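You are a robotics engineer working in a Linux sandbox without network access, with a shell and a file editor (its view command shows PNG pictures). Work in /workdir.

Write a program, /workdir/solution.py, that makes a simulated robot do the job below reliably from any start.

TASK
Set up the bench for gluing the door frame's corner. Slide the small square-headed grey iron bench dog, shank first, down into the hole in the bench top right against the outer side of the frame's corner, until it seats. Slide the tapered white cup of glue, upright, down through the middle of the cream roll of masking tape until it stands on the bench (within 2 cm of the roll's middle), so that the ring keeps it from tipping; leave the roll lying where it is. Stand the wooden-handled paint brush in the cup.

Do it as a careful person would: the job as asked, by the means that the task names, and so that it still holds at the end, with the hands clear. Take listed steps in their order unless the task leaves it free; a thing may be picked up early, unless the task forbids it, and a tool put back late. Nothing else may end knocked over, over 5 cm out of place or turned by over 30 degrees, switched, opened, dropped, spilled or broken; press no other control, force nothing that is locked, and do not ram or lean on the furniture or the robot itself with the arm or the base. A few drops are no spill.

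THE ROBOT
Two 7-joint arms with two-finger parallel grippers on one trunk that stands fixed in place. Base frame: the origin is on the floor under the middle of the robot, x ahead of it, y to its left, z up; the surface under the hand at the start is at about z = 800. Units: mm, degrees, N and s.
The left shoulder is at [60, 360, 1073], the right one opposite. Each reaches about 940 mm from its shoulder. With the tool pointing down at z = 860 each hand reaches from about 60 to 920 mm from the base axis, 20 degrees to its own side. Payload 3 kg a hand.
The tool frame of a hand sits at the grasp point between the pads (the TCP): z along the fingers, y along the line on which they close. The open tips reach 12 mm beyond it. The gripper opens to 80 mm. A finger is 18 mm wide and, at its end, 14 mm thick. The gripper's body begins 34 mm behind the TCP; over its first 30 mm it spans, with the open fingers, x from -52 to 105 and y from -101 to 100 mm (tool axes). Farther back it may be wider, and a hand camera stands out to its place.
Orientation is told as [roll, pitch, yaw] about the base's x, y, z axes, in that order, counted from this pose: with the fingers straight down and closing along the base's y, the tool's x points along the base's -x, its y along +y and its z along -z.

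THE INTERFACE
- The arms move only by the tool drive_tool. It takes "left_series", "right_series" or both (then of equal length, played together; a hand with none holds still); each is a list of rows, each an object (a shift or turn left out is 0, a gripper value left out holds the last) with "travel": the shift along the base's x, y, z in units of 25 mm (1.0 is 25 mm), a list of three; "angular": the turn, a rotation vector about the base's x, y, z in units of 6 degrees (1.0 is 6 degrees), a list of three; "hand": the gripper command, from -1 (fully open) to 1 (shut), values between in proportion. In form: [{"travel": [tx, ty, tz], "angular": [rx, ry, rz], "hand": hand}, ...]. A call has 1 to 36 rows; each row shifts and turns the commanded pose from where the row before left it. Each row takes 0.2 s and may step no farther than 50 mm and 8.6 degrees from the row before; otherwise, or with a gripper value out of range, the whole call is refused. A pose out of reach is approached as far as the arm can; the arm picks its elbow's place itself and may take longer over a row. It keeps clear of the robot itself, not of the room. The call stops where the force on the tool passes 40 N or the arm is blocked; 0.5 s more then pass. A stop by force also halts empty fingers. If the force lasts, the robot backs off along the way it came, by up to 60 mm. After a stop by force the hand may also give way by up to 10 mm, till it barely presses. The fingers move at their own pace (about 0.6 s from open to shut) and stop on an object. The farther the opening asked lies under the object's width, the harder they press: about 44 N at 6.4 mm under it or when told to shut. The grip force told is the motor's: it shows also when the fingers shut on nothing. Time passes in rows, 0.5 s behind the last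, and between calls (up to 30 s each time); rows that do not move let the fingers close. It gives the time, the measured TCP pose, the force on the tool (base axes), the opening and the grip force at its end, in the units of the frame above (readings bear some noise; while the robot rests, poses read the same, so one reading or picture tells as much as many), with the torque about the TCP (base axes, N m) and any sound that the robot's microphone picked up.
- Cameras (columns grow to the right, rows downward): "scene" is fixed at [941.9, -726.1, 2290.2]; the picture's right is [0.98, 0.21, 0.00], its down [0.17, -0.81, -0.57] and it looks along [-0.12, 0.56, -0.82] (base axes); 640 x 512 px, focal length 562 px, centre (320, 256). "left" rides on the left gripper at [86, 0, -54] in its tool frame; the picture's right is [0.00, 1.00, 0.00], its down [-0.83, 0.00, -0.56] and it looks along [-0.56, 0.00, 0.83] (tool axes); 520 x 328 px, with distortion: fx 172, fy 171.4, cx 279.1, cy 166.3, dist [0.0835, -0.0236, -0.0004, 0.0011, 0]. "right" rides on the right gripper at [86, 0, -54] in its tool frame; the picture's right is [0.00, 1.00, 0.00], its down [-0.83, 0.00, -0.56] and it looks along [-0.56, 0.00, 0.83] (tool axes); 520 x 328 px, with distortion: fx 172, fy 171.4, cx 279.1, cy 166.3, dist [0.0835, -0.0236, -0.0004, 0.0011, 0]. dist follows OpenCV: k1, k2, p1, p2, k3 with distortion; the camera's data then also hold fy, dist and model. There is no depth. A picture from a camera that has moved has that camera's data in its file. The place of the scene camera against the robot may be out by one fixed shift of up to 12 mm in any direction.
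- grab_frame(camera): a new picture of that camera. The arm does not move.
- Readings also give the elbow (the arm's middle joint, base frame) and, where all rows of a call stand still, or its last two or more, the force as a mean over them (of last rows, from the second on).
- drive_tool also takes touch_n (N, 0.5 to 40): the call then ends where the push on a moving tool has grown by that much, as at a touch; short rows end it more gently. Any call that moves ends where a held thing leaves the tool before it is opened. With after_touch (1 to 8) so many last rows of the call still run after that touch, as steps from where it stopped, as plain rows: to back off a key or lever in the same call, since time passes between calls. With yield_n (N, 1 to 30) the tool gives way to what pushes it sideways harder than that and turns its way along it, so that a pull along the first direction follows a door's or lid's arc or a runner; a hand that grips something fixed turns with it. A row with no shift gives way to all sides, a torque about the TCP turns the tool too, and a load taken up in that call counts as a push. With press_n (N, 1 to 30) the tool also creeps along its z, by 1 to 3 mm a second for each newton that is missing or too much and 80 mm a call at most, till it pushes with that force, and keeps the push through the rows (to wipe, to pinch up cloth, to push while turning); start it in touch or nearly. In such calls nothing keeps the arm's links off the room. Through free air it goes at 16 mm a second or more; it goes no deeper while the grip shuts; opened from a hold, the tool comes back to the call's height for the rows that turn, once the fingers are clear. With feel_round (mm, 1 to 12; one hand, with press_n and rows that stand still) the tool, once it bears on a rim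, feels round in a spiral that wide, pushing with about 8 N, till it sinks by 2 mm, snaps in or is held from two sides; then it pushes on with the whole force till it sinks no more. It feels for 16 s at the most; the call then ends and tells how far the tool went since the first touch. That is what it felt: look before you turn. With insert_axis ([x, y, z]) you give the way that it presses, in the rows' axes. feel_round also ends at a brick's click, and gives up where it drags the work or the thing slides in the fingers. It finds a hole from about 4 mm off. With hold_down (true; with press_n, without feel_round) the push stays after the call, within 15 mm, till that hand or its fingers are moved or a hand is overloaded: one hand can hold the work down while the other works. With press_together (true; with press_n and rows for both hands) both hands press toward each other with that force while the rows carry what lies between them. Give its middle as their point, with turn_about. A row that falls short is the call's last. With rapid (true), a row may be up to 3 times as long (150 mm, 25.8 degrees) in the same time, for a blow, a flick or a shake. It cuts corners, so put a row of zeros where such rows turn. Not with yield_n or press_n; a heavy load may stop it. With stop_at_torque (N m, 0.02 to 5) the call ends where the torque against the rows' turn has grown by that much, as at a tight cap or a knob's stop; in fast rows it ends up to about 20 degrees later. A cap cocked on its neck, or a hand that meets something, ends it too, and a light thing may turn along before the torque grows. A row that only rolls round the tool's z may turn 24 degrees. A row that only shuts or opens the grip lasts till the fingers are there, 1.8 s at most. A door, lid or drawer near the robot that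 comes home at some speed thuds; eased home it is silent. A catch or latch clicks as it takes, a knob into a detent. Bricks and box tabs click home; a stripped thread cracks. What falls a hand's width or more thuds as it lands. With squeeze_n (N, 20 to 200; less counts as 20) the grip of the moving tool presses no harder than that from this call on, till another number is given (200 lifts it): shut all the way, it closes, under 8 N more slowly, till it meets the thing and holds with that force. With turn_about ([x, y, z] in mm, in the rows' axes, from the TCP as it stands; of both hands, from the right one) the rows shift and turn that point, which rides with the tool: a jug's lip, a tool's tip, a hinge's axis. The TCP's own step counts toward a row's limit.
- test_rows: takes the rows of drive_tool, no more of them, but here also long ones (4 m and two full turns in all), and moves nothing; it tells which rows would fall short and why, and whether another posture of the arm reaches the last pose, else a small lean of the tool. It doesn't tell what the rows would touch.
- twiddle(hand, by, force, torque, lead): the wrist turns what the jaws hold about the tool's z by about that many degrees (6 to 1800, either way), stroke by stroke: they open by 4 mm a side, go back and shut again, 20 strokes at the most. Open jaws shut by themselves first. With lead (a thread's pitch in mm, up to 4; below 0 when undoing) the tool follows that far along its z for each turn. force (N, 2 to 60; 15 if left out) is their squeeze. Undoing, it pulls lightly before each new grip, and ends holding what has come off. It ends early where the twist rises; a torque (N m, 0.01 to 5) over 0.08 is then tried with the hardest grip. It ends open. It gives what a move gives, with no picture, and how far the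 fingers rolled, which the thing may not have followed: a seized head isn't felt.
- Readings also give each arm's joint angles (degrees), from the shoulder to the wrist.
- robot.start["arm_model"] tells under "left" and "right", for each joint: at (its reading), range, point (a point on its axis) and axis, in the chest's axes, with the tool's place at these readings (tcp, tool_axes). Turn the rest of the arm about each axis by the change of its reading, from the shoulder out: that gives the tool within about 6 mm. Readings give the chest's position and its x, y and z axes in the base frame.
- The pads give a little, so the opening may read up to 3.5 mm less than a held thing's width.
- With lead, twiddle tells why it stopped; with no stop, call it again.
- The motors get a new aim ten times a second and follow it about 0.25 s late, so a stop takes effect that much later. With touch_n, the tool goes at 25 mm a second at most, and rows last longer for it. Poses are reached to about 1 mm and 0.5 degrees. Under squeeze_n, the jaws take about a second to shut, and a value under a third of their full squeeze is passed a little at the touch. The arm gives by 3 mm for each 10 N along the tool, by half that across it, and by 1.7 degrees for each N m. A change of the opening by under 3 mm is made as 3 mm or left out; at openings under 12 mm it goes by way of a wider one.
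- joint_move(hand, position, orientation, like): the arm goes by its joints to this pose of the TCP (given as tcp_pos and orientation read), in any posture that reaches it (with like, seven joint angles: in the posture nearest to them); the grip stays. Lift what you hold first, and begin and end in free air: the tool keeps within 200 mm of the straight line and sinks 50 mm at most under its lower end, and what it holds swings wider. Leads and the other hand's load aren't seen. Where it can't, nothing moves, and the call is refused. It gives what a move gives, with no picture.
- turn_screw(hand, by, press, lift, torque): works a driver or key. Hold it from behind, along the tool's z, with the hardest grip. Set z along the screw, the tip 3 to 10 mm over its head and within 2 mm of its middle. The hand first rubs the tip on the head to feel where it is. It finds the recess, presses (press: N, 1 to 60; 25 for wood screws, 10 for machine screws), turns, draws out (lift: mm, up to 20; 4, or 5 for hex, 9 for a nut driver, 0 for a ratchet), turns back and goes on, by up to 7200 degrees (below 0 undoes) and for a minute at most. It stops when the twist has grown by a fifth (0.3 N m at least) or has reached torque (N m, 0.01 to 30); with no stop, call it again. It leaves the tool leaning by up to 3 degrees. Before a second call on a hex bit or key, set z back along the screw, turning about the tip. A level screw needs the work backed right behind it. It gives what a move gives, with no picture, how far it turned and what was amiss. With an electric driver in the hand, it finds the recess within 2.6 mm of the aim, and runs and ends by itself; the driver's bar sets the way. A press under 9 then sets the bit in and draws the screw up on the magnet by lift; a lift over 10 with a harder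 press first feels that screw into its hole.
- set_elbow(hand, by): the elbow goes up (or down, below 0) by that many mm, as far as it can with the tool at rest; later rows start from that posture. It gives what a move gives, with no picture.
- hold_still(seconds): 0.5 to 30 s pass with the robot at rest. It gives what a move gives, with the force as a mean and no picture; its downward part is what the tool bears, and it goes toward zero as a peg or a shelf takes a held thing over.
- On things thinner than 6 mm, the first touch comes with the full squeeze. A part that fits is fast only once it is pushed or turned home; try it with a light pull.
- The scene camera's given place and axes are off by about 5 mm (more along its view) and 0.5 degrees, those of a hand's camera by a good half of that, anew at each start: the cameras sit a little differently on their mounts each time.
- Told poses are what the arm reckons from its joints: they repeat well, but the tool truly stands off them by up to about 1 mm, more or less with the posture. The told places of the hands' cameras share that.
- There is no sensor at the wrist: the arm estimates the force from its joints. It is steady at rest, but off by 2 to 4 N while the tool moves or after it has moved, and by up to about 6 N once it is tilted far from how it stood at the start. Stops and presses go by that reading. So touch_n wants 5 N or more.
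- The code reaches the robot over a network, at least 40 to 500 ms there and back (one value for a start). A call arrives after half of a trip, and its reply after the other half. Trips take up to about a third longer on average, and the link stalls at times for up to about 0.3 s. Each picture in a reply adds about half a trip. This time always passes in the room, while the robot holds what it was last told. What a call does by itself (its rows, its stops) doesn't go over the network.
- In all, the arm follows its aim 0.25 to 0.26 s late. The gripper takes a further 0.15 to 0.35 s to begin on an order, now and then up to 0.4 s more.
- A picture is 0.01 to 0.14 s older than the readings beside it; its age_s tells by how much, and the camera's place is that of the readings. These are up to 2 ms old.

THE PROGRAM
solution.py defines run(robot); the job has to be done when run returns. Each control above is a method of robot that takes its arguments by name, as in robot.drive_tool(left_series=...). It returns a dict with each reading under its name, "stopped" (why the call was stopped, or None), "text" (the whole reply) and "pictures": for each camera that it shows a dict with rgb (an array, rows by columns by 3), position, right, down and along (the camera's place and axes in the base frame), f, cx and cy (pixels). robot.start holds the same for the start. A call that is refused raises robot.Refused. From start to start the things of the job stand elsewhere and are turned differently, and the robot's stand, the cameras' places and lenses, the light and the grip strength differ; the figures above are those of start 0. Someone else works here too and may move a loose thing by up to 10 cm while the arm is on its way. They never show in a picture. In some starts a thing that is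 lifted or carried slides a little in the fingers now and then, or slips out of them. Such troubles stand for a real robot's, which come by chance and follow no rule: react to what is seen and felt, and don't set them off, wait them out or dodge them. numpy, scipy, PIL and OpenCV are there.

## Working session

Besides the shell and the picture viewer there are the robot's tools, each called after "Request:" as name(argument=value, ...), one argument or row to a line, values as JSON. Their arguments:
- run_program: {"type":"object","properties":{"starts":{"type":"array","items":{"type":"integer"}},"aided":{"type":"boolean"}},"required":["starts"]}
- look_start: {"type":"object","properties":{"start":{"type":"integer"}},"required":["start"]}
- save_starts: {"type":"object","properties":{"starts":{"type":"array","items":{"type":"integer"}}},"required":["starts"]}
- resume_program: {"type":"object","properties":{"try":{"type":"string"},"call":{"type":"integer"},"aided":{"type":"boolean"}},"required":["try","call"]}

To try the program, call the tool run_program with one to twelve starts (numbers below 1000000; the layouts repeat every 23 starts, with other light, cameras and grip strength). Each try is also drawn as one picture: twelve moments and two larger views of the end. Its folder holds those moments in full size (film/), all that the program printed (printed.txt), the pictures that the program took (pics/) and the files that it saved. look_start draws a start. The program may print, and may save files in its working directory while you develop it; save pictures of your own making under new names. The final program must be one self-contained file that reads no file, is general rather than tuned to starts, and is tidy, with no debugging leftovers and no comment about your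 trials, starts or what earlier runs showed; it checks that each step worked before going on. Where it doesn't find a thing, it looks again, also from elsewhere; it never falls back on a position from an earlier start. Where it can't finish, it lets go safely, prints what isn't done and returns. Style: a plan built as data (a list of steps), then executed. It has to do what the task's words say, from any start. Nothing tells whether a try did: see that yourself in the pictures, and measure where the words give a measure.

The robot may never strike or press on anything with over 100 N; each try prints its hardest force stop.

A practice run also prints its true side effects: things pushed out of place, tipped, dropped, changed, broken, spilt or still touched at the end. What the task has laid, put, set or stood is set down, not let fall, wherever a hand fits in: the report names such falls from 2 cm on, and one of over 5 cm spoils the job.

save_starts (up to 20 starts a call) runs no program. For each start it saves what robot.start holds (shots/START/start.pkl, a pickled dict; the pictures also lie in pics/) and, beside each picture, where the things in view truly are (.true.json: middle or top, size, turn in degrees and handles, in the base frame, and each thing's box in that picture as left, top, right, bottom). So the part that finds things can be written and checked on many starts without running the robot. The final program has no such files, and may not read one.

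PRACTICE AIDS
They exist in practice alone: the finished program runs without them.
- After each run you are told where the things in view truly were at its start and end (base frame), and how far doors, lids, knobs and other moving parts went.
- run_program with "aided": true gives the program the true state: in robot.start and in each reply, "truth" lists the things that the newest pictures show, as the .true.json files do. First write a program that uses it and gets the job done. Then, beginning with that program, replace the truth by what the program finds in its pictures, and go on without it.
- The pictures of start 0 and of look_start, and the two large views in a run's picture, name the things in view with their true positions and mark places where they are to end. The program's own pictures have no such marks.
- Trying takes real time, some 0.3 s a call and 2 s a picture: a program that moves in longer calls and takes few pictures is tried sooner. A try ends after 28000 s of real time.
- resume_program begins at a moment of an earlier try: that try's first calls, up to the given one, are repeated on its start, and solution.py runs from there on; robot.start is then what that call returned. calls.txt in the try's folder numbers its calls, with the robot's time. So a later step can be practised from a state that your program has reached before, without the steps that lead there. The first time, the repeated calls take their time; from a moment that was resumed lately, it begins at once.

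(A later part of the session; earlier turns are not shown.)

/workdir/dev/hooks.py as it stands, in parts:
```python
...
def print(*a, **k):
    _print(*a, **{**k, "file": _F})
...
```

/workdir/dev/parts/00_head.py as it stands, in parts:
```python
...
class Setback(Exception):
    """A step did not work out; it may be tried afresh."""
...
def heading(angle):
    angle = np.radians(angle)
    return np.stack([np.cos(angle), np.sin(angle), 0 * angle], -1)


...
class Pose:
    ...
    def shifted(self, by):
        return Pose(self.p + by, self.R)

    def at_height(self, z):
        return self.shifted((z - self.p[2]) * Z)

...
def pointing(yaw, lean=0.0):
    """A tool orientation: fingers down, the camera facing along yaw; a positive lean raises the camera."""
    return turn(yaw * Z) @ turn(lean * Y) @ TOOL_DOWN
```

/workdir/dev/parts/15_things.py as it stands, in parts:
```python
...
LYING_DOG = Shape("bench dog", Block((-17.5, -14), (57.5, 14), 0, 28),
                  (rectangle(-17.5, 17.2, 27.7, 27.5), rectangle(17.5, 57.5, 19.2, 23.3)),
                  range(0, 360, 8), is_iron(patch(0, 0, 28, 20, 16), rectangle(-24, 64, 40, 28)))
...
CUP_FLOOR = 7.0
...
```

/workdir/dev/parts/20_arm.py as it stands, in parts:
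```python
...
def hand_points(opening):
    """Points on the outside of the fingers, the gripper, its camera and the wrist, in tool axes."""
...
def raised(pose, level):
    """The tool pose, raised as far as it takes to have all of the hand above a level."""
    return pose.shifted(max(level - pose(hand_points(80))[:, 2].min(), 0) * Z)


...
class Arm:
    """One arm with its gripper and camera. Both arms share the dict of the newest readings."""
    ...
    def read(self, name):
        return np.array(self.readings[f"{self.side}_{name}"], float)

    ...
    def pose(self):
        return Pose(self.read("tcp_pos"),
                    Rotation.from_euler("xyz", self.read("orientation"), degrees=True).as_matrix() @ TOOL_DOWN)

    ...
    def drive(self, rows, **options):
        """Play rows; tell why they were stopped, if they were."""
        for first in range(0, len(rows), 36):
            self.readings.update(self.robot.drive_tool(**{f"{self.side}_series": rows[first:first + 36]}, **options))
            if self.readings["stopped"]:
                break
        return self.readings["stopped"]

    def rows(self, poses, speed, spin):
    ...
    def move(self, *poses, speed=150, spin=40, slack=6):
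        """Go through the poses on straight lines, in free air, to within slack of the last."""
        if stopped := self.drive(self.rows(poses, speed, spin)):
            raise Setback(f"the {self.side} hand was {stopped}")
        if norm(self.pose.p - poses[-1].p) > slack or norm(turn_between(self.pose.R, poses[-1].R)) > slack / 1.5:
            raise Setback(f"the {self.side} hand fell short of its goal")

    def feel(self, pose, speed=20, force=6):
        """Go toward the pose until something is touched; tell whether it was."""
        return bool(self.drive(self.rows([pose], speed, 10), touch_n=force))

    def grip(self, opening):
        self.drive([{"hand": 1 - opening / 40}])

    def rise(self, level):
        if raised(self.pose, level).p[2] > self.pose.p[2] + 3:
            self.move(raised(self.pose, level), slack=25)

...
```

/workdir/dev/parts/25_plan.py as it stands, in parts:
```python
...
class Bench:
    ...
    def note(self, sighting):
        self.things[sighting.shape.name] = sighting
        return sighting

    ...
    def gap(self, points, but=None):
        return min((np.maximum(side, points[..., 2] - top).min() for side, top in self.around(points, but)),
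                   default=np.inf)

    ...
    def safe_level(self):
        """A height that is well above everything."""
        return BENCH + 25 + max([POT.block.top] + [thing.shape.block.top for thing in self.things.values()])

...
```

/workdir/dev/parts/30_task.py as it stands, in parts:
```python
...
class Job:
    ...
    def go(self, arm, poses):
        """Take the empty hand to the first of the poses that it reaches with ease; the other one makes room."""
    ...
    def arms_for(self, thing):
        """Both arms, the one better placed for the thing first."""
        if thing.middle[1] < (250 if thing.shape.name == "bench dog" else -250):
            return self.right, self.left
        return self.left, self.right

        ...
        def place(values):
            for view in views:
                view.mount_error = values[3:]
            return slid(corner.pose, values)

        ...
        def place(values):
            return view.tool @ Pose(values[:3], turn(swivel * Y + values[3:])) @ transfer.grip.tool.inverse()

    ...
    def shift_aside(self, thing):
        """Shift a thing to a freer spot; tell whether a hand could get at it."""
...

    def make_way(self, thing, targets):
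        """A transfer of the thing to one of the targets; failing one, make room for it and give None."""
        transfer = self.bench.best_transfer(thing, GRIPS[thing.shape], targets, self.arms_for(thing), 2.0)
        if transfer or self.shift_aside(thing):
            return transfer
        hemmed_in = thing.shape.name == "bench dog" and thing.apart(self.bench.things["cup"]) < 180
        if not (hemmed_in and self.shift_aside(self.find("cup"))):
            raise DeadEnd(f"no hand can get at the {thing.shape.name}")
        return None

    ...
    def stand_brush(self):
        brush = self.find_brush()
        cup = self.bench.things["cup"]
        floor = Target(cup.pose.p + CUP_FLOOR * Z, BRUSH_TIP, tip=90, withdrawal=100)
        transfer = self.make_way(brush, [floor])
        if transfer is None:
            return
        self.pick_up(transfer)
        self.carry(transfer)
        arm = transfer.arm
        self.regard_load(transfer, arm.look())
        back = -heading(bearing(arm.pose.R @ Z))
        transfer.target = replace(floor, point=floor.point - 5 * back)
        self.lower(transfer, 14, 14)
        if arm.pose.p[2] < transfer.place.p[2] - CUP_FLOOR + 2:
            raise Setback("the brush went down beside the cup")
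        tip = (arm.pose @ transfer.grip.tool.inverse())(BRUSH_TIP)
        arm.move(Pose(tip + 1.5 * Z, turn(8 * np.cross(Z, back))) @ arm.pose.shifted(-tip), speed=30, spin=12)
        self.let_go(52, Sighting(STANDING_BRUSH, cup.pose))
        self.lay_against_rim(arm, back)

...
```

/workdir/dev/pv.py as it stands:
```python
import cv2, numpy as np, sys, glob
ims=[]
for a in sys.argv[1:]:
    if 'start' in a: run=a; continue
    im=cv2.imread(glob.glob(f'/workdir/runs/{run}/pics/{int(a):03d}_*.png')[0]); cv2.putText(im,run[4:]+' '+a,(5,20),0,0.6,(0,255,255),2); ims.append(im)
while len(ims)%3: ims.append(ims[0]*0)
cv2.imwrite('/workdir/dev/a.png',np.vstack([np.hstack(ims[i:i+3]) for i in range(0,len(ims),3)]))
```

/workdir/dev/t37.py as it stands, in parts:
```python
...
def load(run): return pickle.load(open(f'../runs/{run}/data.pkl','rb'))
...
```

View /workdir/dev/a.png

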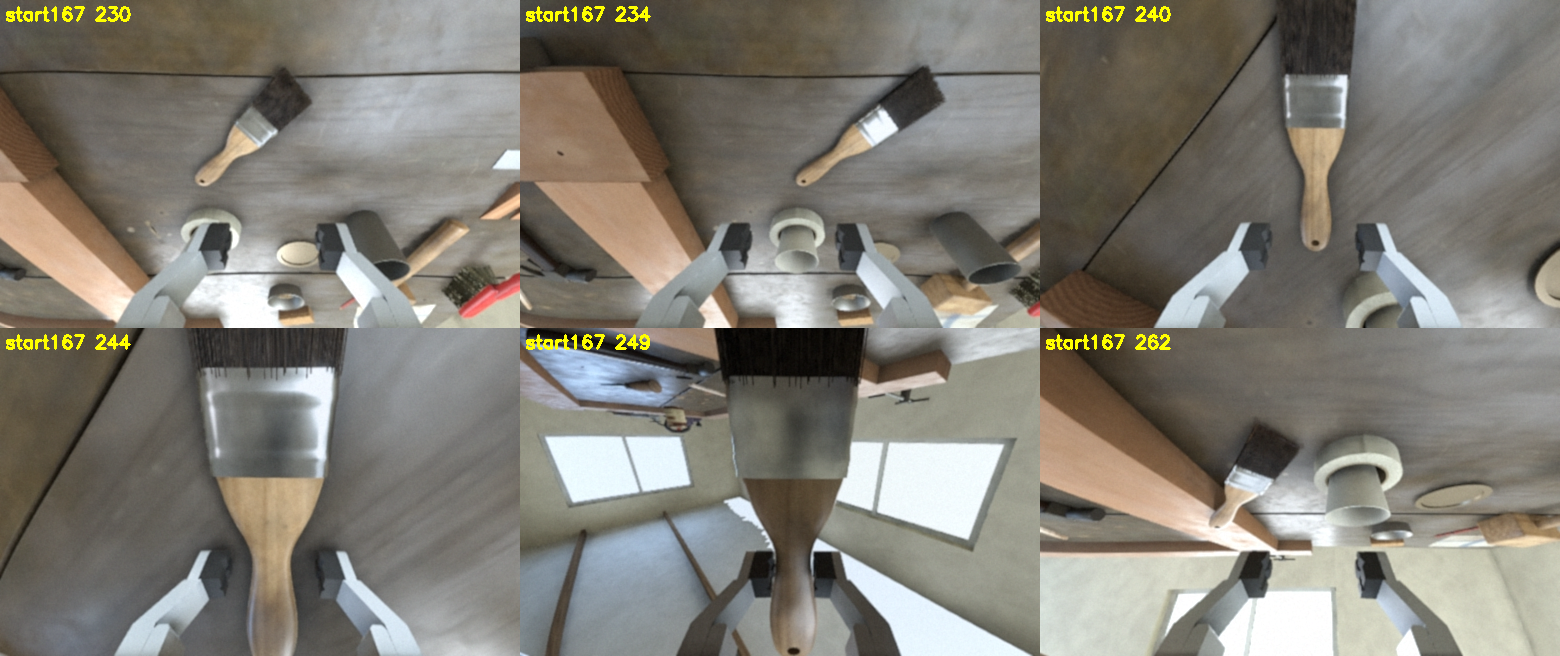

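```bash
cd /workdir; cat > solution.py <<'E'
def run(robot):
    s = robot.start
    print(s.get("text"))
    for k in ("left_tcp_pos","left_orientation","left_grip_width","left_ft_force","stopped"): print(k, s.get(k))
    r = robot.grab_frame(camera="scene")
    for o in r.get("truth", []):
        if o["name"] in ("glue cup","paint brush","masking tape"): print(o)
    robot.grab_frame(camera="left")
E
```

```text
(no output)
```

Request:
resume_program(
  try="053_start167",
  call=213,
  aided=true,
)

```text
start 167: the program ran to its end; ended at 397 s after 2 calls; force stops 0; side effects: glue brush is still touched; picture: runs/054_start167/film.png
truly, at the start (base frame, mm): iron bench dog middle [616.0, -268.0, 837.0], turned -56.0 degrees; dog hole top [648.0, -30.0, 760.0], turned -90.0 degrees; glue cup middle [332.0, 148.0, 838.0], turned 161.0 degrees; bench end top [1130.0, 600.0, 800.0], turned -90.0 degrees; paint brush middle [544.0, 430.0, 808.0], turned 109.0 degrees
truly, at the end (base frame, mm): glue cup middle [959.0, 262.0, 838.0], turned -80.0 degrees; bench end top [1130.0, 600.0, 800.0], turned -90.0 degrees; paint brush middle [966.0, 256.0, 1011.0], turned 150.0 degrees; masking tape middle [959.0, 262.0, 812.0], turned -90.0 degrees; tin lid middle [1060.0, 450.0, 803.0], turned -90.0 degrees; brush water pot middle [940.0, 570.0, 847.0], turned -90.0 degrees; sill rail middle [1143.0, -29.0, 822.0], turned 0.0 degrees; peg dish middle [1270.0, 420.0, 814.0], turned -90.0 degrees; tape measure middle [587.0, -390.0, 833.0], turned -90.0 degrees
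time_s: 396.0
left_tcp_pos: [960.5, 262.7, 1048.2]
left_orientation: [-2.4, -72.7, -43.9]
left_ft_force: [3.8, -0.8, -2.6]
left_wrist_torque: [-0.15, -0.08, -0.41]
left_grip_width: 22.3
left_grip_force: 39.1
left_joint angles: [-4.2, 59.5, 12.3, 49.6, 73.8, 38.7, -97.1]
left_elbow: [374.0, 364.9, 1164.0]
right_tcp_pos: [380.6, -599.4, 1150.3]
right_orientation: [-0.3, 0.3, -40.0]
right_ft_force: [-0.2, -1.2, 0.6]
right_wrist_torque: [-0.03, 0.05, 0.08]
right_grip_width: 53.8
right_grip_force: 0.1
right_joint angles: [-17.6, -29.8, -15.9, 135.2, -8.4, 74.1, 10.9]
right_elbow: [-31.1, -354.9, 1387.0]
left joints allow a turn about the tool's z of: [110.0, -210.0]
chest position: [-0.1, -0.1, 1073.0]
chest axes: [[1.0, 0.0, 0.0], [0.0, 1.0, 0.0001], [0.0, -0.0001, 1.0]]
left_tcp_pos [960.5, 262.7, 1048.2]
left_orientation [-2.4, -72.7, -43.9]
left_grip_width 22.3
left_ft_force [3.8, -0.8, -2.6]
stopped None
{'name': 'glue cup', 'centre': [959.0, 262.0, 838.0], 'size': [78.0, 76.0, 75.0], 'yaw': -80.0, 'tilt': 0, 'foot_top_z': [800.0, 875.0]}
{'name': 'paint brush', 'centre': [966.0, 256.0, 1011.0], 'size': [220.0, 51.0, 17.0], 'yaw': 150.0, 'tilt': 88, 'foot_top_z': [900.0, 1121.0], 'handles': [[969.0, 254.0, 1075.0]]}
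{'name': 'masking tape', 'centre': [959.0, 262.0, 812.0], 'size': [112.0, 112.0, 25.0], 'yaw': -90.0, 'tilt': 0, 'foot_top_z': [800.0, 825.0]}
```

Request:
resume_program(
  try="053_start167",
  call=215,
  aided=true,
)

```text
start 167: the program ran to its end; ended at 406 s after 2 calls; force stops 0; side effects: glue brush is still touched; picture: runs/055_start167/film.png
truly, at the start (base frame, mm): iron bench dog middle [616.0, -268.0, 837.0], turned -56.0 degrees; dog hole top [648.0, -30.0, 760.0], turned -90.0 degrees; glue cup middle [332.0, 148.0, 838.0], turned 161.0 degrees; bench end top [1130.0, 600.0, 800.0], turned -90.0 degrees; paint brush middle [544.0, 430.0, 808.0], turned 109.0 degrees
truly, at the end (base frame, mm): glue cup middle [959.0, 262.0, 838.0], turned -80.0 degrees; bench end top [1130.0, 600.0, 800.0], turned -90.0 degrees; paint brush middle [967.0, 256.0, 914.0], turned 141.0 degrees; masking tape middle [959.0, 262.0, 812.0], turned -90.0 degrees; tin lid middle [1060.0, 450.0, 803.0], turned -90.0 degrees; brush water pot middle [940.0, 570.0, 847.0], turned -90.0 degrees; sill rail middle [1143.0, -29.0, 822.0], turned 0.0 degrees; peg dish middle [1270.0, 420.0, 814.0], turned -90.0 degrees; tape measure middle [587.0, -390.0, 833.0], turned -90.0 degrees
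time_s: 404.5
left_tcp_pos: [960.7, 262.6, 952.1]
left_orientation: [-0.8, -72.4, -44.9]
left_ft_force: [0.3, 0.1, -0.7]
left_wrist_torque: [-0.09, -0.3, -0.21]
left_grip_width: 22.3
left_grip_force: 39.1
left_joint angles: [-4.9, 68.2, 15.4, 46.7, 76.3, 36.4, -105.5]
left_elbow: [384.0, 365.9, 1117.0]
right_tcp_pos: [380.5, -599.4, 1150.3]
right_orientation: [-0.2, 0.3, -40.1]
right_ft_force: [-0.4, -1.3, 0.7]
right_wrist_torque: [0.0, 0.01, 0.08]
right_grip_width: 53.8
right_grip_force: 0.1
right_joint angles: [-17.6, -29.8, -15.9, 135.2, -8.4, 74.1, 10.8]
right_elbow: [-31.1, -354.9, 1387.0]
left joints allow a turn about the tool's z of: [100.0, -220.0]
chest position: [-0.1, -0.0, 1073.0]
chest axes: [[1.0, 0.0, 0.0], [0.0, 1.0, 0.0], [0.0, 0.0, 1.0]]
stopped in row 12 (left hand): the force on the tool changed by as much as was asked; the commanded pose now lies on the row's line, as far along as the tool got
left_tcp_pos [960.7, 262.6, 952.1]
left_orientation [-0.8, -72.4, -44.9]
left_grip_width 22.3
left_ft_force [0.3, 0.1, -0.7]
stopped stopped in row 12 (left hand): the force on the tool changed by as much as was asked; the commanded pose now lies on the row's line, as far along as the tool got
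{'name': 'glue cup', 'centre': [959.0, 262.0, 838.0], 'size': [78.0, 76.0, 75.0], 'yaw': -80.0, 'tilt': 0, 'foot_top_z': [800.0, 875.0]}
{'name': 'paint brush', 'centre': [967.0, 256.0, 914.0], 'size': [220.0, 51.0, 17.0], 'yaw': 141.0, 'tilt': 87, 'foot_top_z': [804.0, 1025.0], 'handles': [[970.0, 253.0, 978.0]]}
{'name': 'masking tape', 'centre': [959.0, 262.0, 812.0], 'size': [112.0, 112.0, 25.0], 'yaw': -90.0, 'tilt': 0, 'foot_top_z': [800.0, 825.0]}
```

```bash
cd /workdir; python3 dev/pv.py 053_start167 266 271 274 277 280 284 287 290 293 296 302 305; cp dev/a.png dev/b.png; cat runs/053_start165/printed.txt;  ls runs/053_start165/pics | grep png | tr '\n' ' '
```

```text
seat the bench dog in the hole: the right hand was stopped in row 4 (right hand): the held thing left the tool; the commanded pose is now the measured one
seat the bench dog in the hole: the right hand was stopped in row 7 (right hand): the held thing left the tool; the commanded pose is now the measured one
seat the bench dog in the hole: the right hand was stopped in row 6 (right hand): the held thing left the tool; the commanded pose is now the measured one
seat the bench dog in the hole: no hand can get at the bench dog
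seat the bench dog in the hole: no hand can get at the bench dog
seat the bench dog in the hole: no hand can get at the bench dog
Not done: seat the bench dog in the hole; stand the cup in the tape roll; stand the brush in the cup.
000_left.png 000_right.png 000_scene.png 005_right.png 011_right.png 017_right.png 023_right.png 033_left.png 039_left.png 045_left.png 051_left.png 055_left.png 059_left.png 068_right.png 072_right.png 076_right.png 080_right.png 087_right.png 102_right.png 105_right.png 112_right.png 127_right.png 130_right.png 137_right.png 151_right.png 154_right.png 163_left.png 167_left.png 171_left.png 175_left.png 192_right.png 195_right.png 199_right.png 202_right.png 205_right.png 209_right.png 
```

View /workdir/dev/b.png

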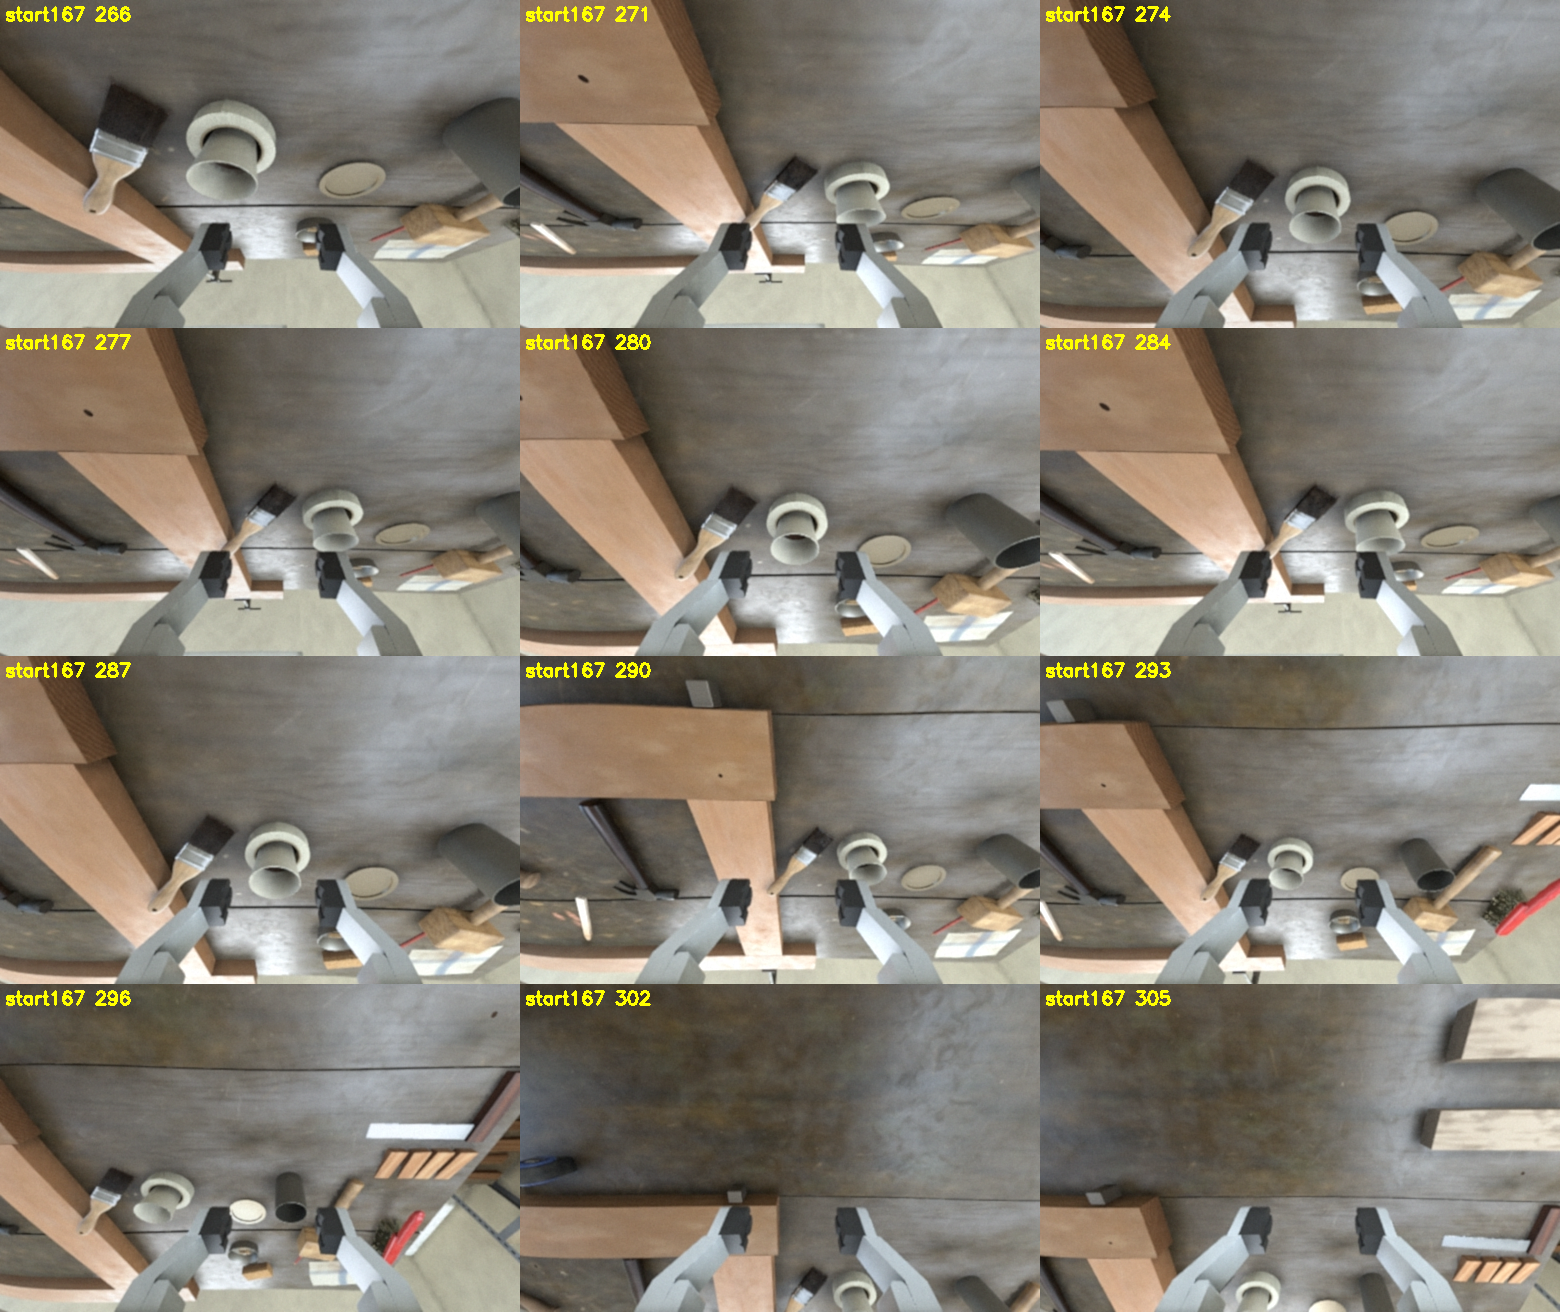

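```bash
cd /workdir; python3 dev/pv.py 053_start165 137 151 154 192 195 199; sed -n 105,200p runs/053_start165/calls.txt | tr '\n' ';'; ls runs/053_start165/pics | grep -v png | tail -5; cat runs/053_start165/pics/195_right.json
```

```text
105 189.6 s drive_tool;106 190.8 s hold_still;107 190.9 s grab_frame;108 195.8 s drive_tool;109 199.8 s joint_move;110 201.4 s drive_tool;111 202.5 s drive_tool;112 203.6 s hold_still;113 203.8 s grab_frame;114 204.8 s drive_tool;115 208.1 s drive_tool;116 209.3 s drive_tool;117 211.2 s drive_tool;118 212.7 s drive_tool;119 213.9 s drive_tool;120 215.0 s drive_tool;121 216.5 s drive_tool;122 220.1 s joint_move;123 221.6 s drive_tool;124 222.7 s hold_still;125 222.9 s grab_frame;126 226.6 s drive_tool;127 227.8 s hold_still;128 227.9 s grab_frame;129 231.8 s drive_tool;130 233.5 s joint_move;131 234.6 s drive_tool;132 235.5 s drive_tool;133 238.3 s joint_move;134 239.8 s drive_tool;135 240.9 s hold_still;136 241.1 s grab_frame;137 242.9 s drive_tool;138 244.1 s hold_still;139 244.2 s grab_frame;140 246.9 s drive_tool;141 248.5 s drive_tool;142 249.7 s hold_still;143 249.8 s grab_frame;144 250.9 s drive_tool;145 254.0 s drive_tool;146 255.2 s hold_still;147 255.3 s grab_frame;148 256.9 s drive_tool;149 260.7 s drive_tool;150 261.6 s drive_tool;151 263.4 s drive_tool;152 266.0 s drive_tool;153 267.2 s drive_tool;154 268.5 s drive_tool;155 270.0 s drive_tool;156 272.6 s joint_move;157 273.7 s drive_tool;158 274.6 s drive_tool;159 276.2 s joint_move;160 277.7 s drive_tool;161 278.8 s hold_still;162 279.0 s grab_frame;163 282.8 s drive_tool;164 284.1 s hold_still;165 284.3 s grab_frame;166 288.4 s drive_tool;167 289.5 s hold_still;168 289.6 s grab_frame;169 293.4 s drive_tool;170 294.6 s hold_still;171 294.7 s grab_frame;172 298.8 s drive_tool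;173 299.9 s hold_still;174 300.1 s grab_frame;175 304.1 s drive_tool;176 305.2 s hold_still;177 305.4 s grab_frame;178 309.1 s drive_tool;179 311.0 s joint_move;180 312.1 s drive_tool;195_right.json
199_right.json
202_right.json
205_right.json
209_right.json
{"position": [496.0, -211.0, 1002.3], "right": [0.0023, 1.0, -0.001], "down": [0.83, -0.0013, 0.5577], "along": [0.5577, -0.0021, -0.83], "f": 172.0, "cx": 279.1, "cy": 166.3, "fy": 171.4, "dist": [0.0835, -0.0236, -0.0004, 0.0011, 0], "model": "radial", "age_s": 0.048}
```

View /workdir/dev/a.png

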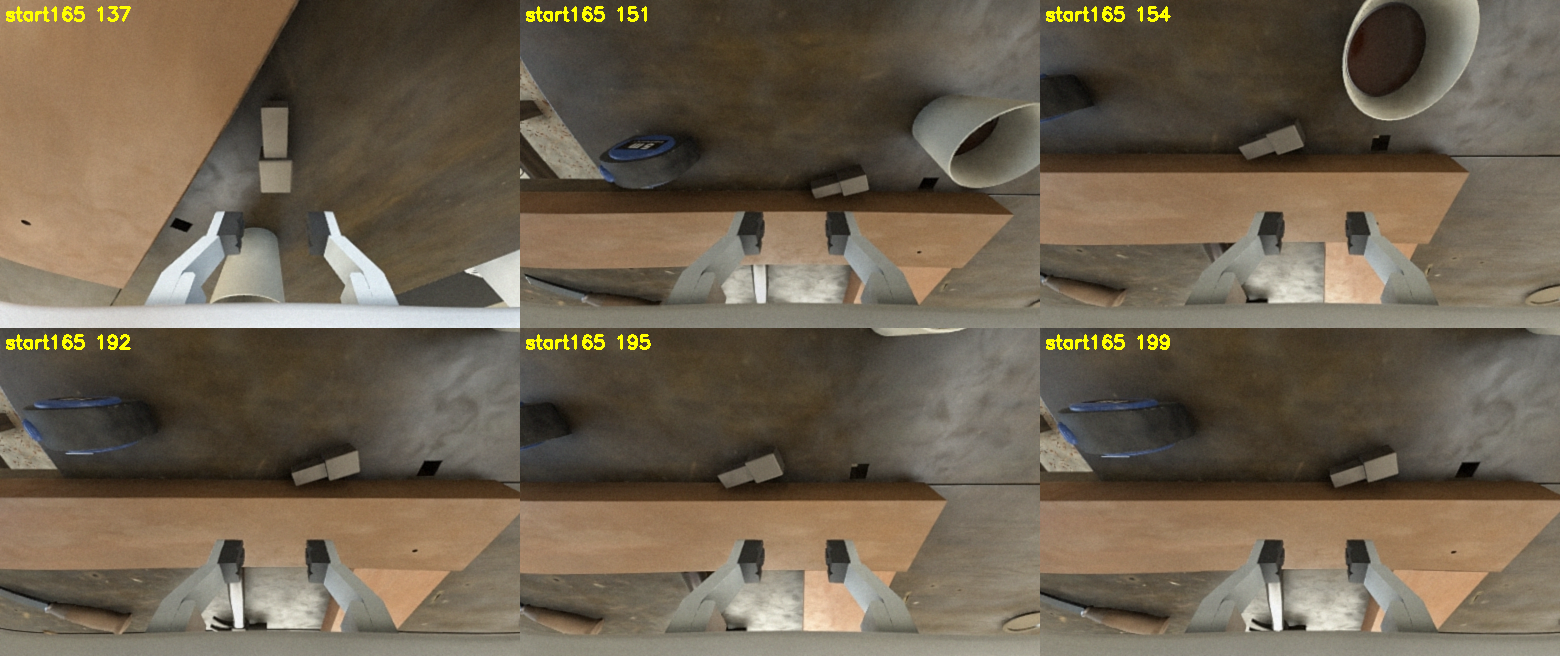

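```bash
cd /workdir; cat dev/parts/00_head.py dev/parts/10_vision.py dev/parts/15_things.py dev/parts/20_arm.py dev/parts/25_plan.py > solution.py; cat >> solution.py <<'E'

import pickle
def run(robot):
    S0 = pickle.load(open("/workdir/shots/4/start.pkl", "rb"))
    class R:
        start = S0
        def __getattr__(s, k): return getattr(robot, k)
    rd = dict(S0); arm = Arm(R(), "right", rd); rd.update(robot.hold_still(seconds=0.5))
    def dog():
        r = robot.grab_frame(camera="right")
        o = [o for o in r["truth"] if o["name"] == "iron bench dog"]
        print("dog", o and (o[0]["centre"], o[0]["yaw"], o[0]["tilt"]), "tcp", arm.pose.p, arm.read("ft_force"), rd["stopped"])
        return o and o[0]
    d = dog()
    c = np.array(d["centre"]); ax = heading(-70)
    head = c - 17 * ax
    for press, dist in ((5, 25), (10, 25), (3, 25)):
        top = Pose(np.array([head[0], head[1], 840.0]), pointing(0))
        arm.move(top.shifted(60 * Z)); arm.grip(0); arm.move(top.shifted(8 * Z)); dog()
        arm.feel(top.shifted(-6 * Z), speed=8, force=5); dog()
        arm.drive([{}] * 2 + arm.rows([arm.pose.shifted(-dist * X)], 20, 10), press_n=press); d2 = dog()
        arm.move(arm.pose.shifted(60 * Z)); d2 = dog()
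        head = head + (np.array(d2["centre"]) - c); c = np.array(d2["centre"])
E
```

```text
(no output)
```

Request:
resume_program(
  try="053_start165",
  call=177,
  aided=true,
)

```text
start 165: the program ran to its end; ended at 336 s after 32 calls; force stops 0; side effects: none; picture: runs/056_start165/film.png
truly, at the start (base frame, mm): iron bench dog middle [581.0, -384.0, 837.0], turned 48.0 degrees; dog hole top [598.0, -130.0, 760.0], turned -90.0 degrees; glue cup middle [503.0, -155.0, 838.0], turned -85.0 degrees; bench end top [1080.0, 500.0, 800.0], turned -90.0 degrees; paint brush middle [311.0, 230.0, 808.0], turned -151.0 degrees; masking tape middle [661.0, 336.0, 812.0], turned -90.0 degrees; tape measure middle [537.0, -490.0, 833.0], turned -90.0 degrees
truly, at the end (base frame, mm): iron bench dog middle [552.0, -266.0, 814.0], turned -158.0 degrees; dog hole top [598.0, -130.0, 760.0], turned -90.0 degrees; glue cup middle [440.0, -131.0, 838.0], turned -85.0 degrees; bench end top [1080.0, 500.0, 800.0], turned -90.0 degrees; paint brush middle [311.0, 230.0, 808.0], turned -151.0 degrees; tape measure middle [537.0, -490.0, 833.0], turned -90.0 degrees; packing block middle [450.0, 650.0, 820.0], turned -90.0 degrees; packing block middle [300.0, 650.0, 820.0], turned -90.0 degrees
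dog ([588.0, -267.0, 814.0], -160.0, 90) tcp [ 582.9 -211.6  949. ] [ 2.8 -0.2  1.4] None
dog ([588.0, -267.0, 814.0], -160.0, 90) tcp [ 581.9 -251.4  848.3] [2.7 0.4 2.4] None
dog ([588.0, -267.0, 814.0], -160.0, 90) tcp [ 582.3 -251.2  840.3] [2.2 0.7 1.2] stopped in row 8 (right hand): the force on the tool changed by as much as was asked; the commanded pose now lies on the row's line, as far along as the tool got
dog ([576.0, -266.0, 814.0], -158.0, 90) tcp [ 557.4 -250.7  840. ] [3.8 1.2 4.7] None
dog ([576.0, -266.0, 814.0], -158.0, 90) tcp [ 557.  -250.9  898.8] [1.5 0.3 0.4] None
dog ([576.0, -266.0, 814.0], -158.0, 90) tcp [ 570.3 -250.2  848.5] [ 2.2 -0.3 -0.1] None
dog ([576.0, -266.0, 814.0], -158.0, 90) tcp [ 570.3 -249.5  840.3] [1.9 2.  2.7] stopped in row 7 (right hand): the force on the tool changed by as much as was asked; the commanded pose now lies on the row's line, as far along as the tool got
dog ([552.0, -266.0, 814.0], -158.0, 90) tcp [ 546.8 -249.4  840.3] [ 4.3 -0.6 10.9] None
dog ([552.0, -266.0, 814.0], -158.0, 90) tcp [ 544.3 -249.1  895.4] [ 1.  -0.3  0.7] None
dog ([552.0, -266.0, 814.0], -158.0, 90) tcp [ 546.  -249.3  847.5] [ 3.7 -0.1  3.3] None
dog ([552.0, -266.0, 814.0], -158.0, 90) tcp [ 546.1 -250.5  840.2] [1.9 0.3 3.1] stopped in row 7 (right hand): the force on the tool changed by as much as was asked; the commanded pose now lies on the row's line, as far along as the tool got
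dog ([552.0, -266.0, 814.0], -158.0, 90) tcp [ 521.4 -249.8  840.2] [2.9 0.1 2.9] None
dog ([552.0, -266.0, 814.0], -158.0, 90) tcp [ 521.  -250.6  899.4] [ 0.3 -1.5  0.2] None
```

```bash
cd /workdir; python3 - <<'E'
import re
p='dev/parts/30_task.py'; s=open(p).read()
s=s.replace('''        if arm.pose.p[2] < transfer.place.p[2] - CUP_FLOOR + 2:
            raise Setback("the brush went down beside the cup")
''','')
s=s.replace('''    def make_way(self, thing, targets):
''','''    def drag_out(self, dog):
        """Slide a lying dog toward open room under the tips of the shut fingers; tell whether they fit there."""
        def crowding(pose):
            return self.bench.crowding(np.r_[pose(hand_points(0)), pose(hand_points(0)) + way], dog.shape.name)

        arm, way, head = self.arms_for(dog)[0], self.bench.way_out(dog), dog.pose((2, 0, 40))
        touches = sorted((Pose(head, pointing(yaw)) for yaw in range(-90, 91, 15)), key=crowding)
        if crowding(touches[0]) > 2:
            return False
        self.go(arm, [raised(touch, self.bench.safe_level()) for touch in touches if crowding(touch) <= 2])
        arm.grip(0)
        arm.move(arm.pose.at_height(head[2] + 45))
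        if not (arm.feel(arm.pose.at_height(head[2] + 5)) and arm.feel(arm.pose.at_height(head[2] + 5), speed=12)):
            arm.feel(arm.pose.at_height(head[2] - 6), speed=8)
        if abs(arm.pose.p[2] - head[2]) > 4:
            raise Setback("the fingers did not come down on the bench dog")
        arm.drive([{}] * 2 + arm.rows([arm.pose.shifted(way)], 20, 10), press_n=12)
        self.bench.note(replace(dog, pose=dog.pose.shifted(way)))
        arm.rise(self.bench.safe_level())
        return True

    def make_way(self, thing, targets):
''')
s=s.replace('''        if transfer or self.shift_aside(thing):
            return transfer
''','''        if transfer or self.shift_aside(thing) or (thing.shape is LYING_DOG and self.drag_out(thing)):
            return transfer
''')
open(p,'w').write(s)
p='dev/parts/25_plan.py'; s=open(p).read()
s+='''
    def way_out(self, thing):
        """The short slide along the bench that gains a thing most room."""
        def room(way):
            return sum(min(self.gap(points + share * way, thing.shape.name), 60) for share in (0.1, 0.3, 0.6, 1))

        points = thing.pose(thing.shape.block.points())
        return max(50 * heading(np.arange(0, 360, 15)), key=room)
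'''
open(p,'w').write(s)
E
cat dev/parts/10_vision.py; cat runs/052_start147/printed.txt runs/052_start151/printed.txt
```

```text
# ---------------------------------------------------------------- pictures

class View:
    """A picture of a hand's camera, with the fingers masked out."""

    def __init__(self, picture, mount_error, tool, opening):
        axes = np.array([picture["right"], picture["down"], picture["along"]]).T
        self.told = Pose(np.array(picture["position"], float), Rotation.from_matrix(axes).as_matrix())
        self.mount_error, self.tool = mount_error, tool
        self.focal = np.array([picture["f"], picture["fy"]])
        self.centre = np.array([picture["cx"], picture["cy"]]) - 0.5
        self.distortion = picture["dist"]
        self.colour = cv2.GaussianBlur(picture["rgb"].astype(np.float32), (0, 0), 0.7)
        self.clear = np.zeros(self.colour.shape[:2], np.float32)
        self.clear[3:-3, 3:-3] = 1
        for part in gripper_hulls(opening):
            cv2.fillConvexPoly(self.clear, cv2.convexHull(self.pixels(tool(part)).astype(np.int32)), 0)

    @property
    def camera(self):
        return self.told @ Pose(self.mount_error[:3], turn(self.mount_error[3:]))

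    def pixels(self, points):
        x, y, z = np.moveaxis(self.camera.inverse()(points), -1, 0)
        z = np.maximum(z, np.hypot(x, y) / 2 + 1e-6)
        x, y = x / z, y / z
        k1, k2, p1, p2, k3 = self.distortion
        r2 = x * x + y * y
        gain = 1 + r2 * (k1 + r2 * (k2 + r2 * k3))
        return np.stack([x * gain + 2 * p1 * x * y + p2 * (r2 + 2 * x * x),
                         y * gain + 2 * p2 * x * y + p1 * (r2 + 2 * y * y)], -1) * self.focal + self.centre

    def colours(self, points):
        return sample(self.colour, self.pixels(points)[None])[0] + 5

    def from_above(self, z, step):
        """The picture laid onto a level plane: the plane's points, their colours and which are in the clear."""
        span = 1.6 * (self.camera.p[2] - BENCH)
        xs, ys = (np.arange(max(low, at - span), min(high, at + span), step)
                  for at, (low, high) in zip(self.camera.p, WORK_AREA))
        points = np.stack(np.meshgrid(xs, ys, [z], indexing="ij"), -1)[:, :, 0]
        pixels = self.pixels(points)
        return points, sample(self.colour, pixels), sample(self.clear, pixels) > 0.99


def sample(image, pixels):
    return cv2.remap(image, pixels.astype(np.float32), None, cv2.INTER_LINEAR)


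def warmth(colours):
    return np.log(colours[..., 0] / colours[..., 2])


def lightness(colours):
    return np.log(colours.mean(-1))


def gripper_hulls(opening):
    """Convex bodies, in tool axes, that cover what the camera sees of the gripper."""
    def slab(x, near, far, z):
        return [(a, b, z) for a in (-x, x) for b in (near, far)]
    inner = opening / 2 - 2
    finger = [slab(12, inner, inner + 17, 14) + slab(12, inner, inner + 19, -8),
              slab(12, inner + 4, inner + 19, -8) + slab(17, inner + 6, inner + 44, -36)]
    return [np.array(part) * (1, side, 1) for part in finger for side in (-1, 1)] + \
           [np.array(slab(26, y, y + 30, -30) + slab(26, y, y + 30, -56)) for y in range(-105, 100, 30)]


# ---------------------------------------------------------------- finding things by their outlines

@dataclass
class Outline:
    """Points along edges of a thing, in its own frame, and the edge's direction at each."""
    points: np.ndarray
    along: np.ndarray

    def __add__(self, other):
        return Outline(np.r_[self.points, other.points], np.r_[self.along, other.along])

    def rounded(self, radius, eye):
        """Where the edge appears from the eye if it is rounded off. The outline has to run counterclockwise."""
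        sight = eye - self.points
        aside = np.cross(self.along, sight) * np.sign(sight[:, 2:])
        return Outline(self.points + radius * (aside / norm(aside)[:, None] - np.cross(self.along, Z)), self.along)


def polyline(corners, heights, spacing=2.5):
    corners = np.c_[corners, np.broadcast_to(heights, len(corners))]
    points, along = [], []
    for start, end in zip(corners, corners[1:]):
        count = max(round(norm(end - start) / spacing), 1)
        shares = (np.arange(count) + 0.5) / count
        for share in shares[1:-1] if count > 5 else shares:
            points.append(start + share * (end - start))
            along.append((end - start) / norm(end - start))
    return Outline(np.array(points), np.array(along))


def rectangle(x0, x1, width, height):
    return polyline([(x0, -width / 2), (x1, -width / 2), (x1, width / 2), (x0, width / 2), (x0, -width / 2)], height)


def square(side, height):
    return rectangle(-side / 2, side / 2, side, height)


def box_edges(side, low, high):
    posts = [polyline([corner, corner], (low, high)) for corner in product((-side / 2, side / 2), repeat=2)]
    return sum(posts, square(side, low) + square(side, high))


def circle(radius, height, start=0, end=360):
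    angles = np.arange(start, end, 7.5)
    return Outline(radius * heading(angles) + height * Z, heading(angles + 90))


@dataclass
class Block:
    """The room that a thing takes up, in its own frame: a rectangle grown by a radius, up to a height."""
    low: tuple
    high: tuple
    radius: float
    top: float

    def sideways(self, points):
        """How far the points are from it, seen from above; below 0 inside."""
        outside = np.maximum(self.low - points[..., :2], points[..., :2] - self.high)
        return norm(np.maximum(outside, 0)) + np.minimum(outside.max(-1), 0) - self.radius

    def points(self):
        xs = np.linspace(self.low[0], self.high[0], 2 + int(self.high[0] - self.low[0]) // 40)
        core = np.array([(x, y, z) for x in xs for y in (self.low[1], self.high[1]) for z in (0, self.top)])
        return np.unique((core[:, None] + self.radius * heading(np.arange(0, 360, 30))).reshape(-1, 3), axis=0)


@dataclass(eq=False)
class Shape:
    """A thing as it rests on the bench. It is searched by its level outlines and measured by its silhouette."""
    name: str
    block: Block
    outlines: tuple = ()
    yaws: range = range(1)
    has_its_colours: Callable = None
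    silhouette: Callable = None
    step: float = 2.0
    tolerance: float = 1.0

    def seen_from(self, eye):
        return [self.silhouette(eye)] if self.silhouette else self.outlines


@dataclass
class Sighting:
    shape: Shape
    pose: Pose
    support: float = 1.0

    @property
    def yaw(self):
        return bearing(self.pose.R @ X)

    @property
    def middle(self):
        block = self.shape.block
        return self.pose(np.r_[np.add(block.low, block.high), block.top] / 2)

    def apart(self, other):
        return norm(self.middle[:2] - other.middle[:2])


def edge_field(colours, clear):
    """Per point the direction of the edge there, by its double angle; near length 1 where the edge is distinct."""
    tone = cv2.GaussianBlur(np.log(colours + 15), (0, 0), 0.6)
    dx, dy = np.gradient(tone, axis=(0, 1))
    field = np.stack([(dx * dx - dy * dy).mean(-1), (2 * dx * dy).mean(-1)], -1)
    field = cv2.GaussianBlur(field, (0, 0), 0.6)
    return field / (norm(field) + 0.03 ** 2)[..., None] * cv2.erode(clear.astype(np.float32), None)[..., None]


def candidates(view, shape, count):
    """The poses on the bench at which the shape's outlines best match the picture's edges."""
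    radius = int(max(norm(outline.points[:, :2]).max() for outline in shape.outlines) / shape.step) + 2
    fields = []
    for outline in shape.outlines:
        points, colours, clear = view.from_above(BENCH + outline.points[0, 2], shape.step)
        fields.append(np.pad(edge_field(colours, clear), ((radius, radius), (radius, radius), (0, 0))))
    rows, columns = clear.shape
    best, best_yaw = np.zeros((2, rows, columns), np.float32)
    for yaw in shape.yaws:
        score = np.zeros((rows, columns), np.float32)
        for outline, field in zip(shape.outlines, fields):
            cells = np.rint(outline.points @ turn(yaw * Z).T / shape.step).astype(int) + radius
            double = 2 * np.radians(bearing(outline.along.T) + yaw + 90)
            kernel = np.zeros((2 * radius + 1, 2 * radius + 1, 2), np.float32)
            np.add.at(kernel, (cells[:, 0], cells[:, 1]), np.c_[np.cos(double), np.sin(double)])
            score += cv2.matchTemplate(field, kernel, cv2.TM_CCORR) / len(cells) / len(fields)
        best_yaw[score > best] = yaw
        best = np.maximum(best, score)
    peaks = np.argwhere((best == cv2.dilate(best, np.ones((9, 9)))) & (best > 0.2))
    peaks = sorted(peaks, key=lambda at: -best[tuple(at)])[:60]
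    poses = (on_bench(*points[i, j, :2], best_yaw[i, j]) for i, j in peaks)
    return [pose for pose in poses if shape.has_its_colours(view, pose)][:count]


class Edges:
    """The edges that a view shows across the points of an outline, within some pixels' reach.

    seen tells which points are in the clear, good which of them have a distinct edge that runs the right way.
    """

    def __init__(self, view, outline, pose, reach):
        pixels = view.pixels(pose(outline.points))
        along = view.pixels(pose(outline.points + outline.along)) - pixels
        along /= norm(along)[:, None] + 1e-9
        across = along[:, ::-1] * (1, -1)
        offsets = np.arange(-reach - 1, reach + 1.1, 0.5)
        line = pixels[:, None] + offsets[:, None] * across[:, None]
        left, middle, right = (sample(view.colour, line + side * along[:, None]) for side in (-1, 0, 1))
        profile = (left + middle + right) / 3
        slope = norm(profile[:, 2:] - profile[:, :-2])
        crest = (slope[:, 1:-1] >= slope[:, :-2]) & (slope[:, 1:-1] > slope[:, 2:])
        peak = 1 + np.argmax(crest * np.sqrt(slope[:, 1:-1]) * np.exp(-(offsets[2:-2] / reach) ** 2), 1)
        every = np.arange(len(peak))
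        before, at, after = (slope[every, peak + k] for k in (-1, 0, 1))
        offset = offsets[peak + 1] + 0.25 * np.clip((before - after) / (before - 2 * at + after - 1e-6), -1, 1)
        distinct = (at > 2.0 + 0.025 * norm(profile[every, peak + 1])) & (at > norm(right - left)[every, peak + 1])
        self.seen = sample(view.clear, line).min(1) > 0.99
        self.good = good = self.seen & distinct & crest[every, peak - 1]
        self.view, self.points, self.across = view, outline.points[good], across[good]
        self.found = pixels[good] + offset[good, None] * self.across

    def misses(self, pose):
        return np.sum((self.view.pixels(pose(self.points)) - self.found) * self.across, 1)

    def hits(self, pose, tolerance):
        slack = np.maximum(0.8, tolerance * self.view.focal[0] / norm(pose(self.points) - self.view.camera.p))
        return np.sum(np.abs(self.misses(pose)) < slack)

    def chances(self):
        return max(self.seen.sum(), 0.6 * len(self.seen))


def fit(views, shape, place, spread, reaches=(5, 3, 2)):
    """Adjust some values until the outlines lie on the edges in all views.

    place(values) gives the thing's pose; spread tells how far each value is likely to be from 0.
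    Returns the values and the share of the outlines that an edge supports.
    """
    def residuals(values):
        pose = place(values)
        miss = np.concatenate([edges.misses(pose) for row in table for edges in row])
        return np.r_[miss / np.hypot(1, miss / (reach / 4)) ** 0.8, values / spread]

    values = np.zeros(len(spread))
    for reach in reaches:
        pose = place(values)
        table = [[Edges(view, outline, pose, reach) for outline in shape.seen_from(pose.inverse()(view.camera.p))]
                 for view in views]
        values = least_squares(residuals, values, x_scale=spread, method="lm", ftol=1e-4).x
    pose = place(values)
    return values, np.mean([sum(edges.hits(pose, shape.tolerance) for edges in column)
                            / sum(edges.chances() for edges in column) for column in zip(*table)])


def slid(pose, values):
    """The pose, moved in the bench's plane by (x, y, yaw)."""
    return Pose(pose.p + (values[0], values[1], 0), turn(values[2] * Z) @ pose.R)


def refine(views, shape, guess, reaches=(5, 3, 2)):
    spread = np.array([10, 10, 10 if len(shape.yaws) > 1 else 0.01])
    values, support = fit(views, shape, lambda values: slid(guess, values), spread, reaches)
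    return Sighting(shape, slid(guess, values), support)


def sightings(view, shapes, least=0.5):
    """All that the picture shows of these shapes, the best supported first."""
    found = [refine([view], shape, guess) for shape in shapes for guess in candidates(view, shape, 3)]
    return sorted((one for one in found if one.support >= least), key=lambda one: -one.support)


def best_tilted(views, shape, poses):
    """The best supported sighting near any of the poses, with its tilt and height measured too."""
    def rough_support(pose):
        edges = Edges(views[0], shape.silhouette(pose.inverse()(views[0].camera.p)), pose, 3)
        return edges.hits(pose, 2.0) / edges.chances()

    def measured(guess):
        def place(values):
            return Pose(guess.p + values[:3], guess.R @ turn(values[3:]))

        values, support = fit(views, shape, place, np.array([5, 5, 2, 4, 4, 8]))
        return Sighting(shape, place(values), support)

    return max(map(measured, sorted(poses, key=rough_support)[-25:]), key=lambda one: one.support)


def blue_thing(view):
    """The bluest thing that stands below the camera, as something to keep clear of; None if there is none."""
    points, colours, clear = view.from_above(BENCH + 50, 2.0)
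    blueness = np.median(warmth(colours[clear] + 10)) - warmth(colours + 10)
    blue = clear & (blueness > 0.27) & (colours[..., 2] > 45) & (norm(points[..., :2] - view.camera.p[:2]) < 330)
    count, labels = cv2.connectedComponents(cv2.dilate(blue.astype(np.uint8), np.ones((15, 15))))
    blobs = [blue & (labels == label) for label in range(1, count)]
    blobs = [blob for blob in blobs if np.sum(blueness[blob] > 0.5) > 40]
    if not blobs:
        return None
    middle, size, yaw = cv2.minAreaRect(points[max(blobs, key=np.sum)][:, :2].astype(np.float32))
    half = np.array(size) / 2
    return Sighting(Shape("tape measure", Block(-half, half, 0, 70)), on_bench(*middle, yaw))
stand the brush in the cup: the brush is nowhere to be seen
Done: the dog is seated, the cup stands in the roll and the brush in the cup.
stand the brush in the cup: the left hand was stopped in row 8 (left hand): the held thing left the tool; the commanded pose is now the measured one
stand the brush in the cup: the hand met something on its way down to the brush
stand the brush in the cup: the left hand was stopped in row 5 (left hand): the held thing left the tool; the commanded pose is now the measured one
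Done: the dog is seated, the cup stands in the roll and the brush in the cup.
```

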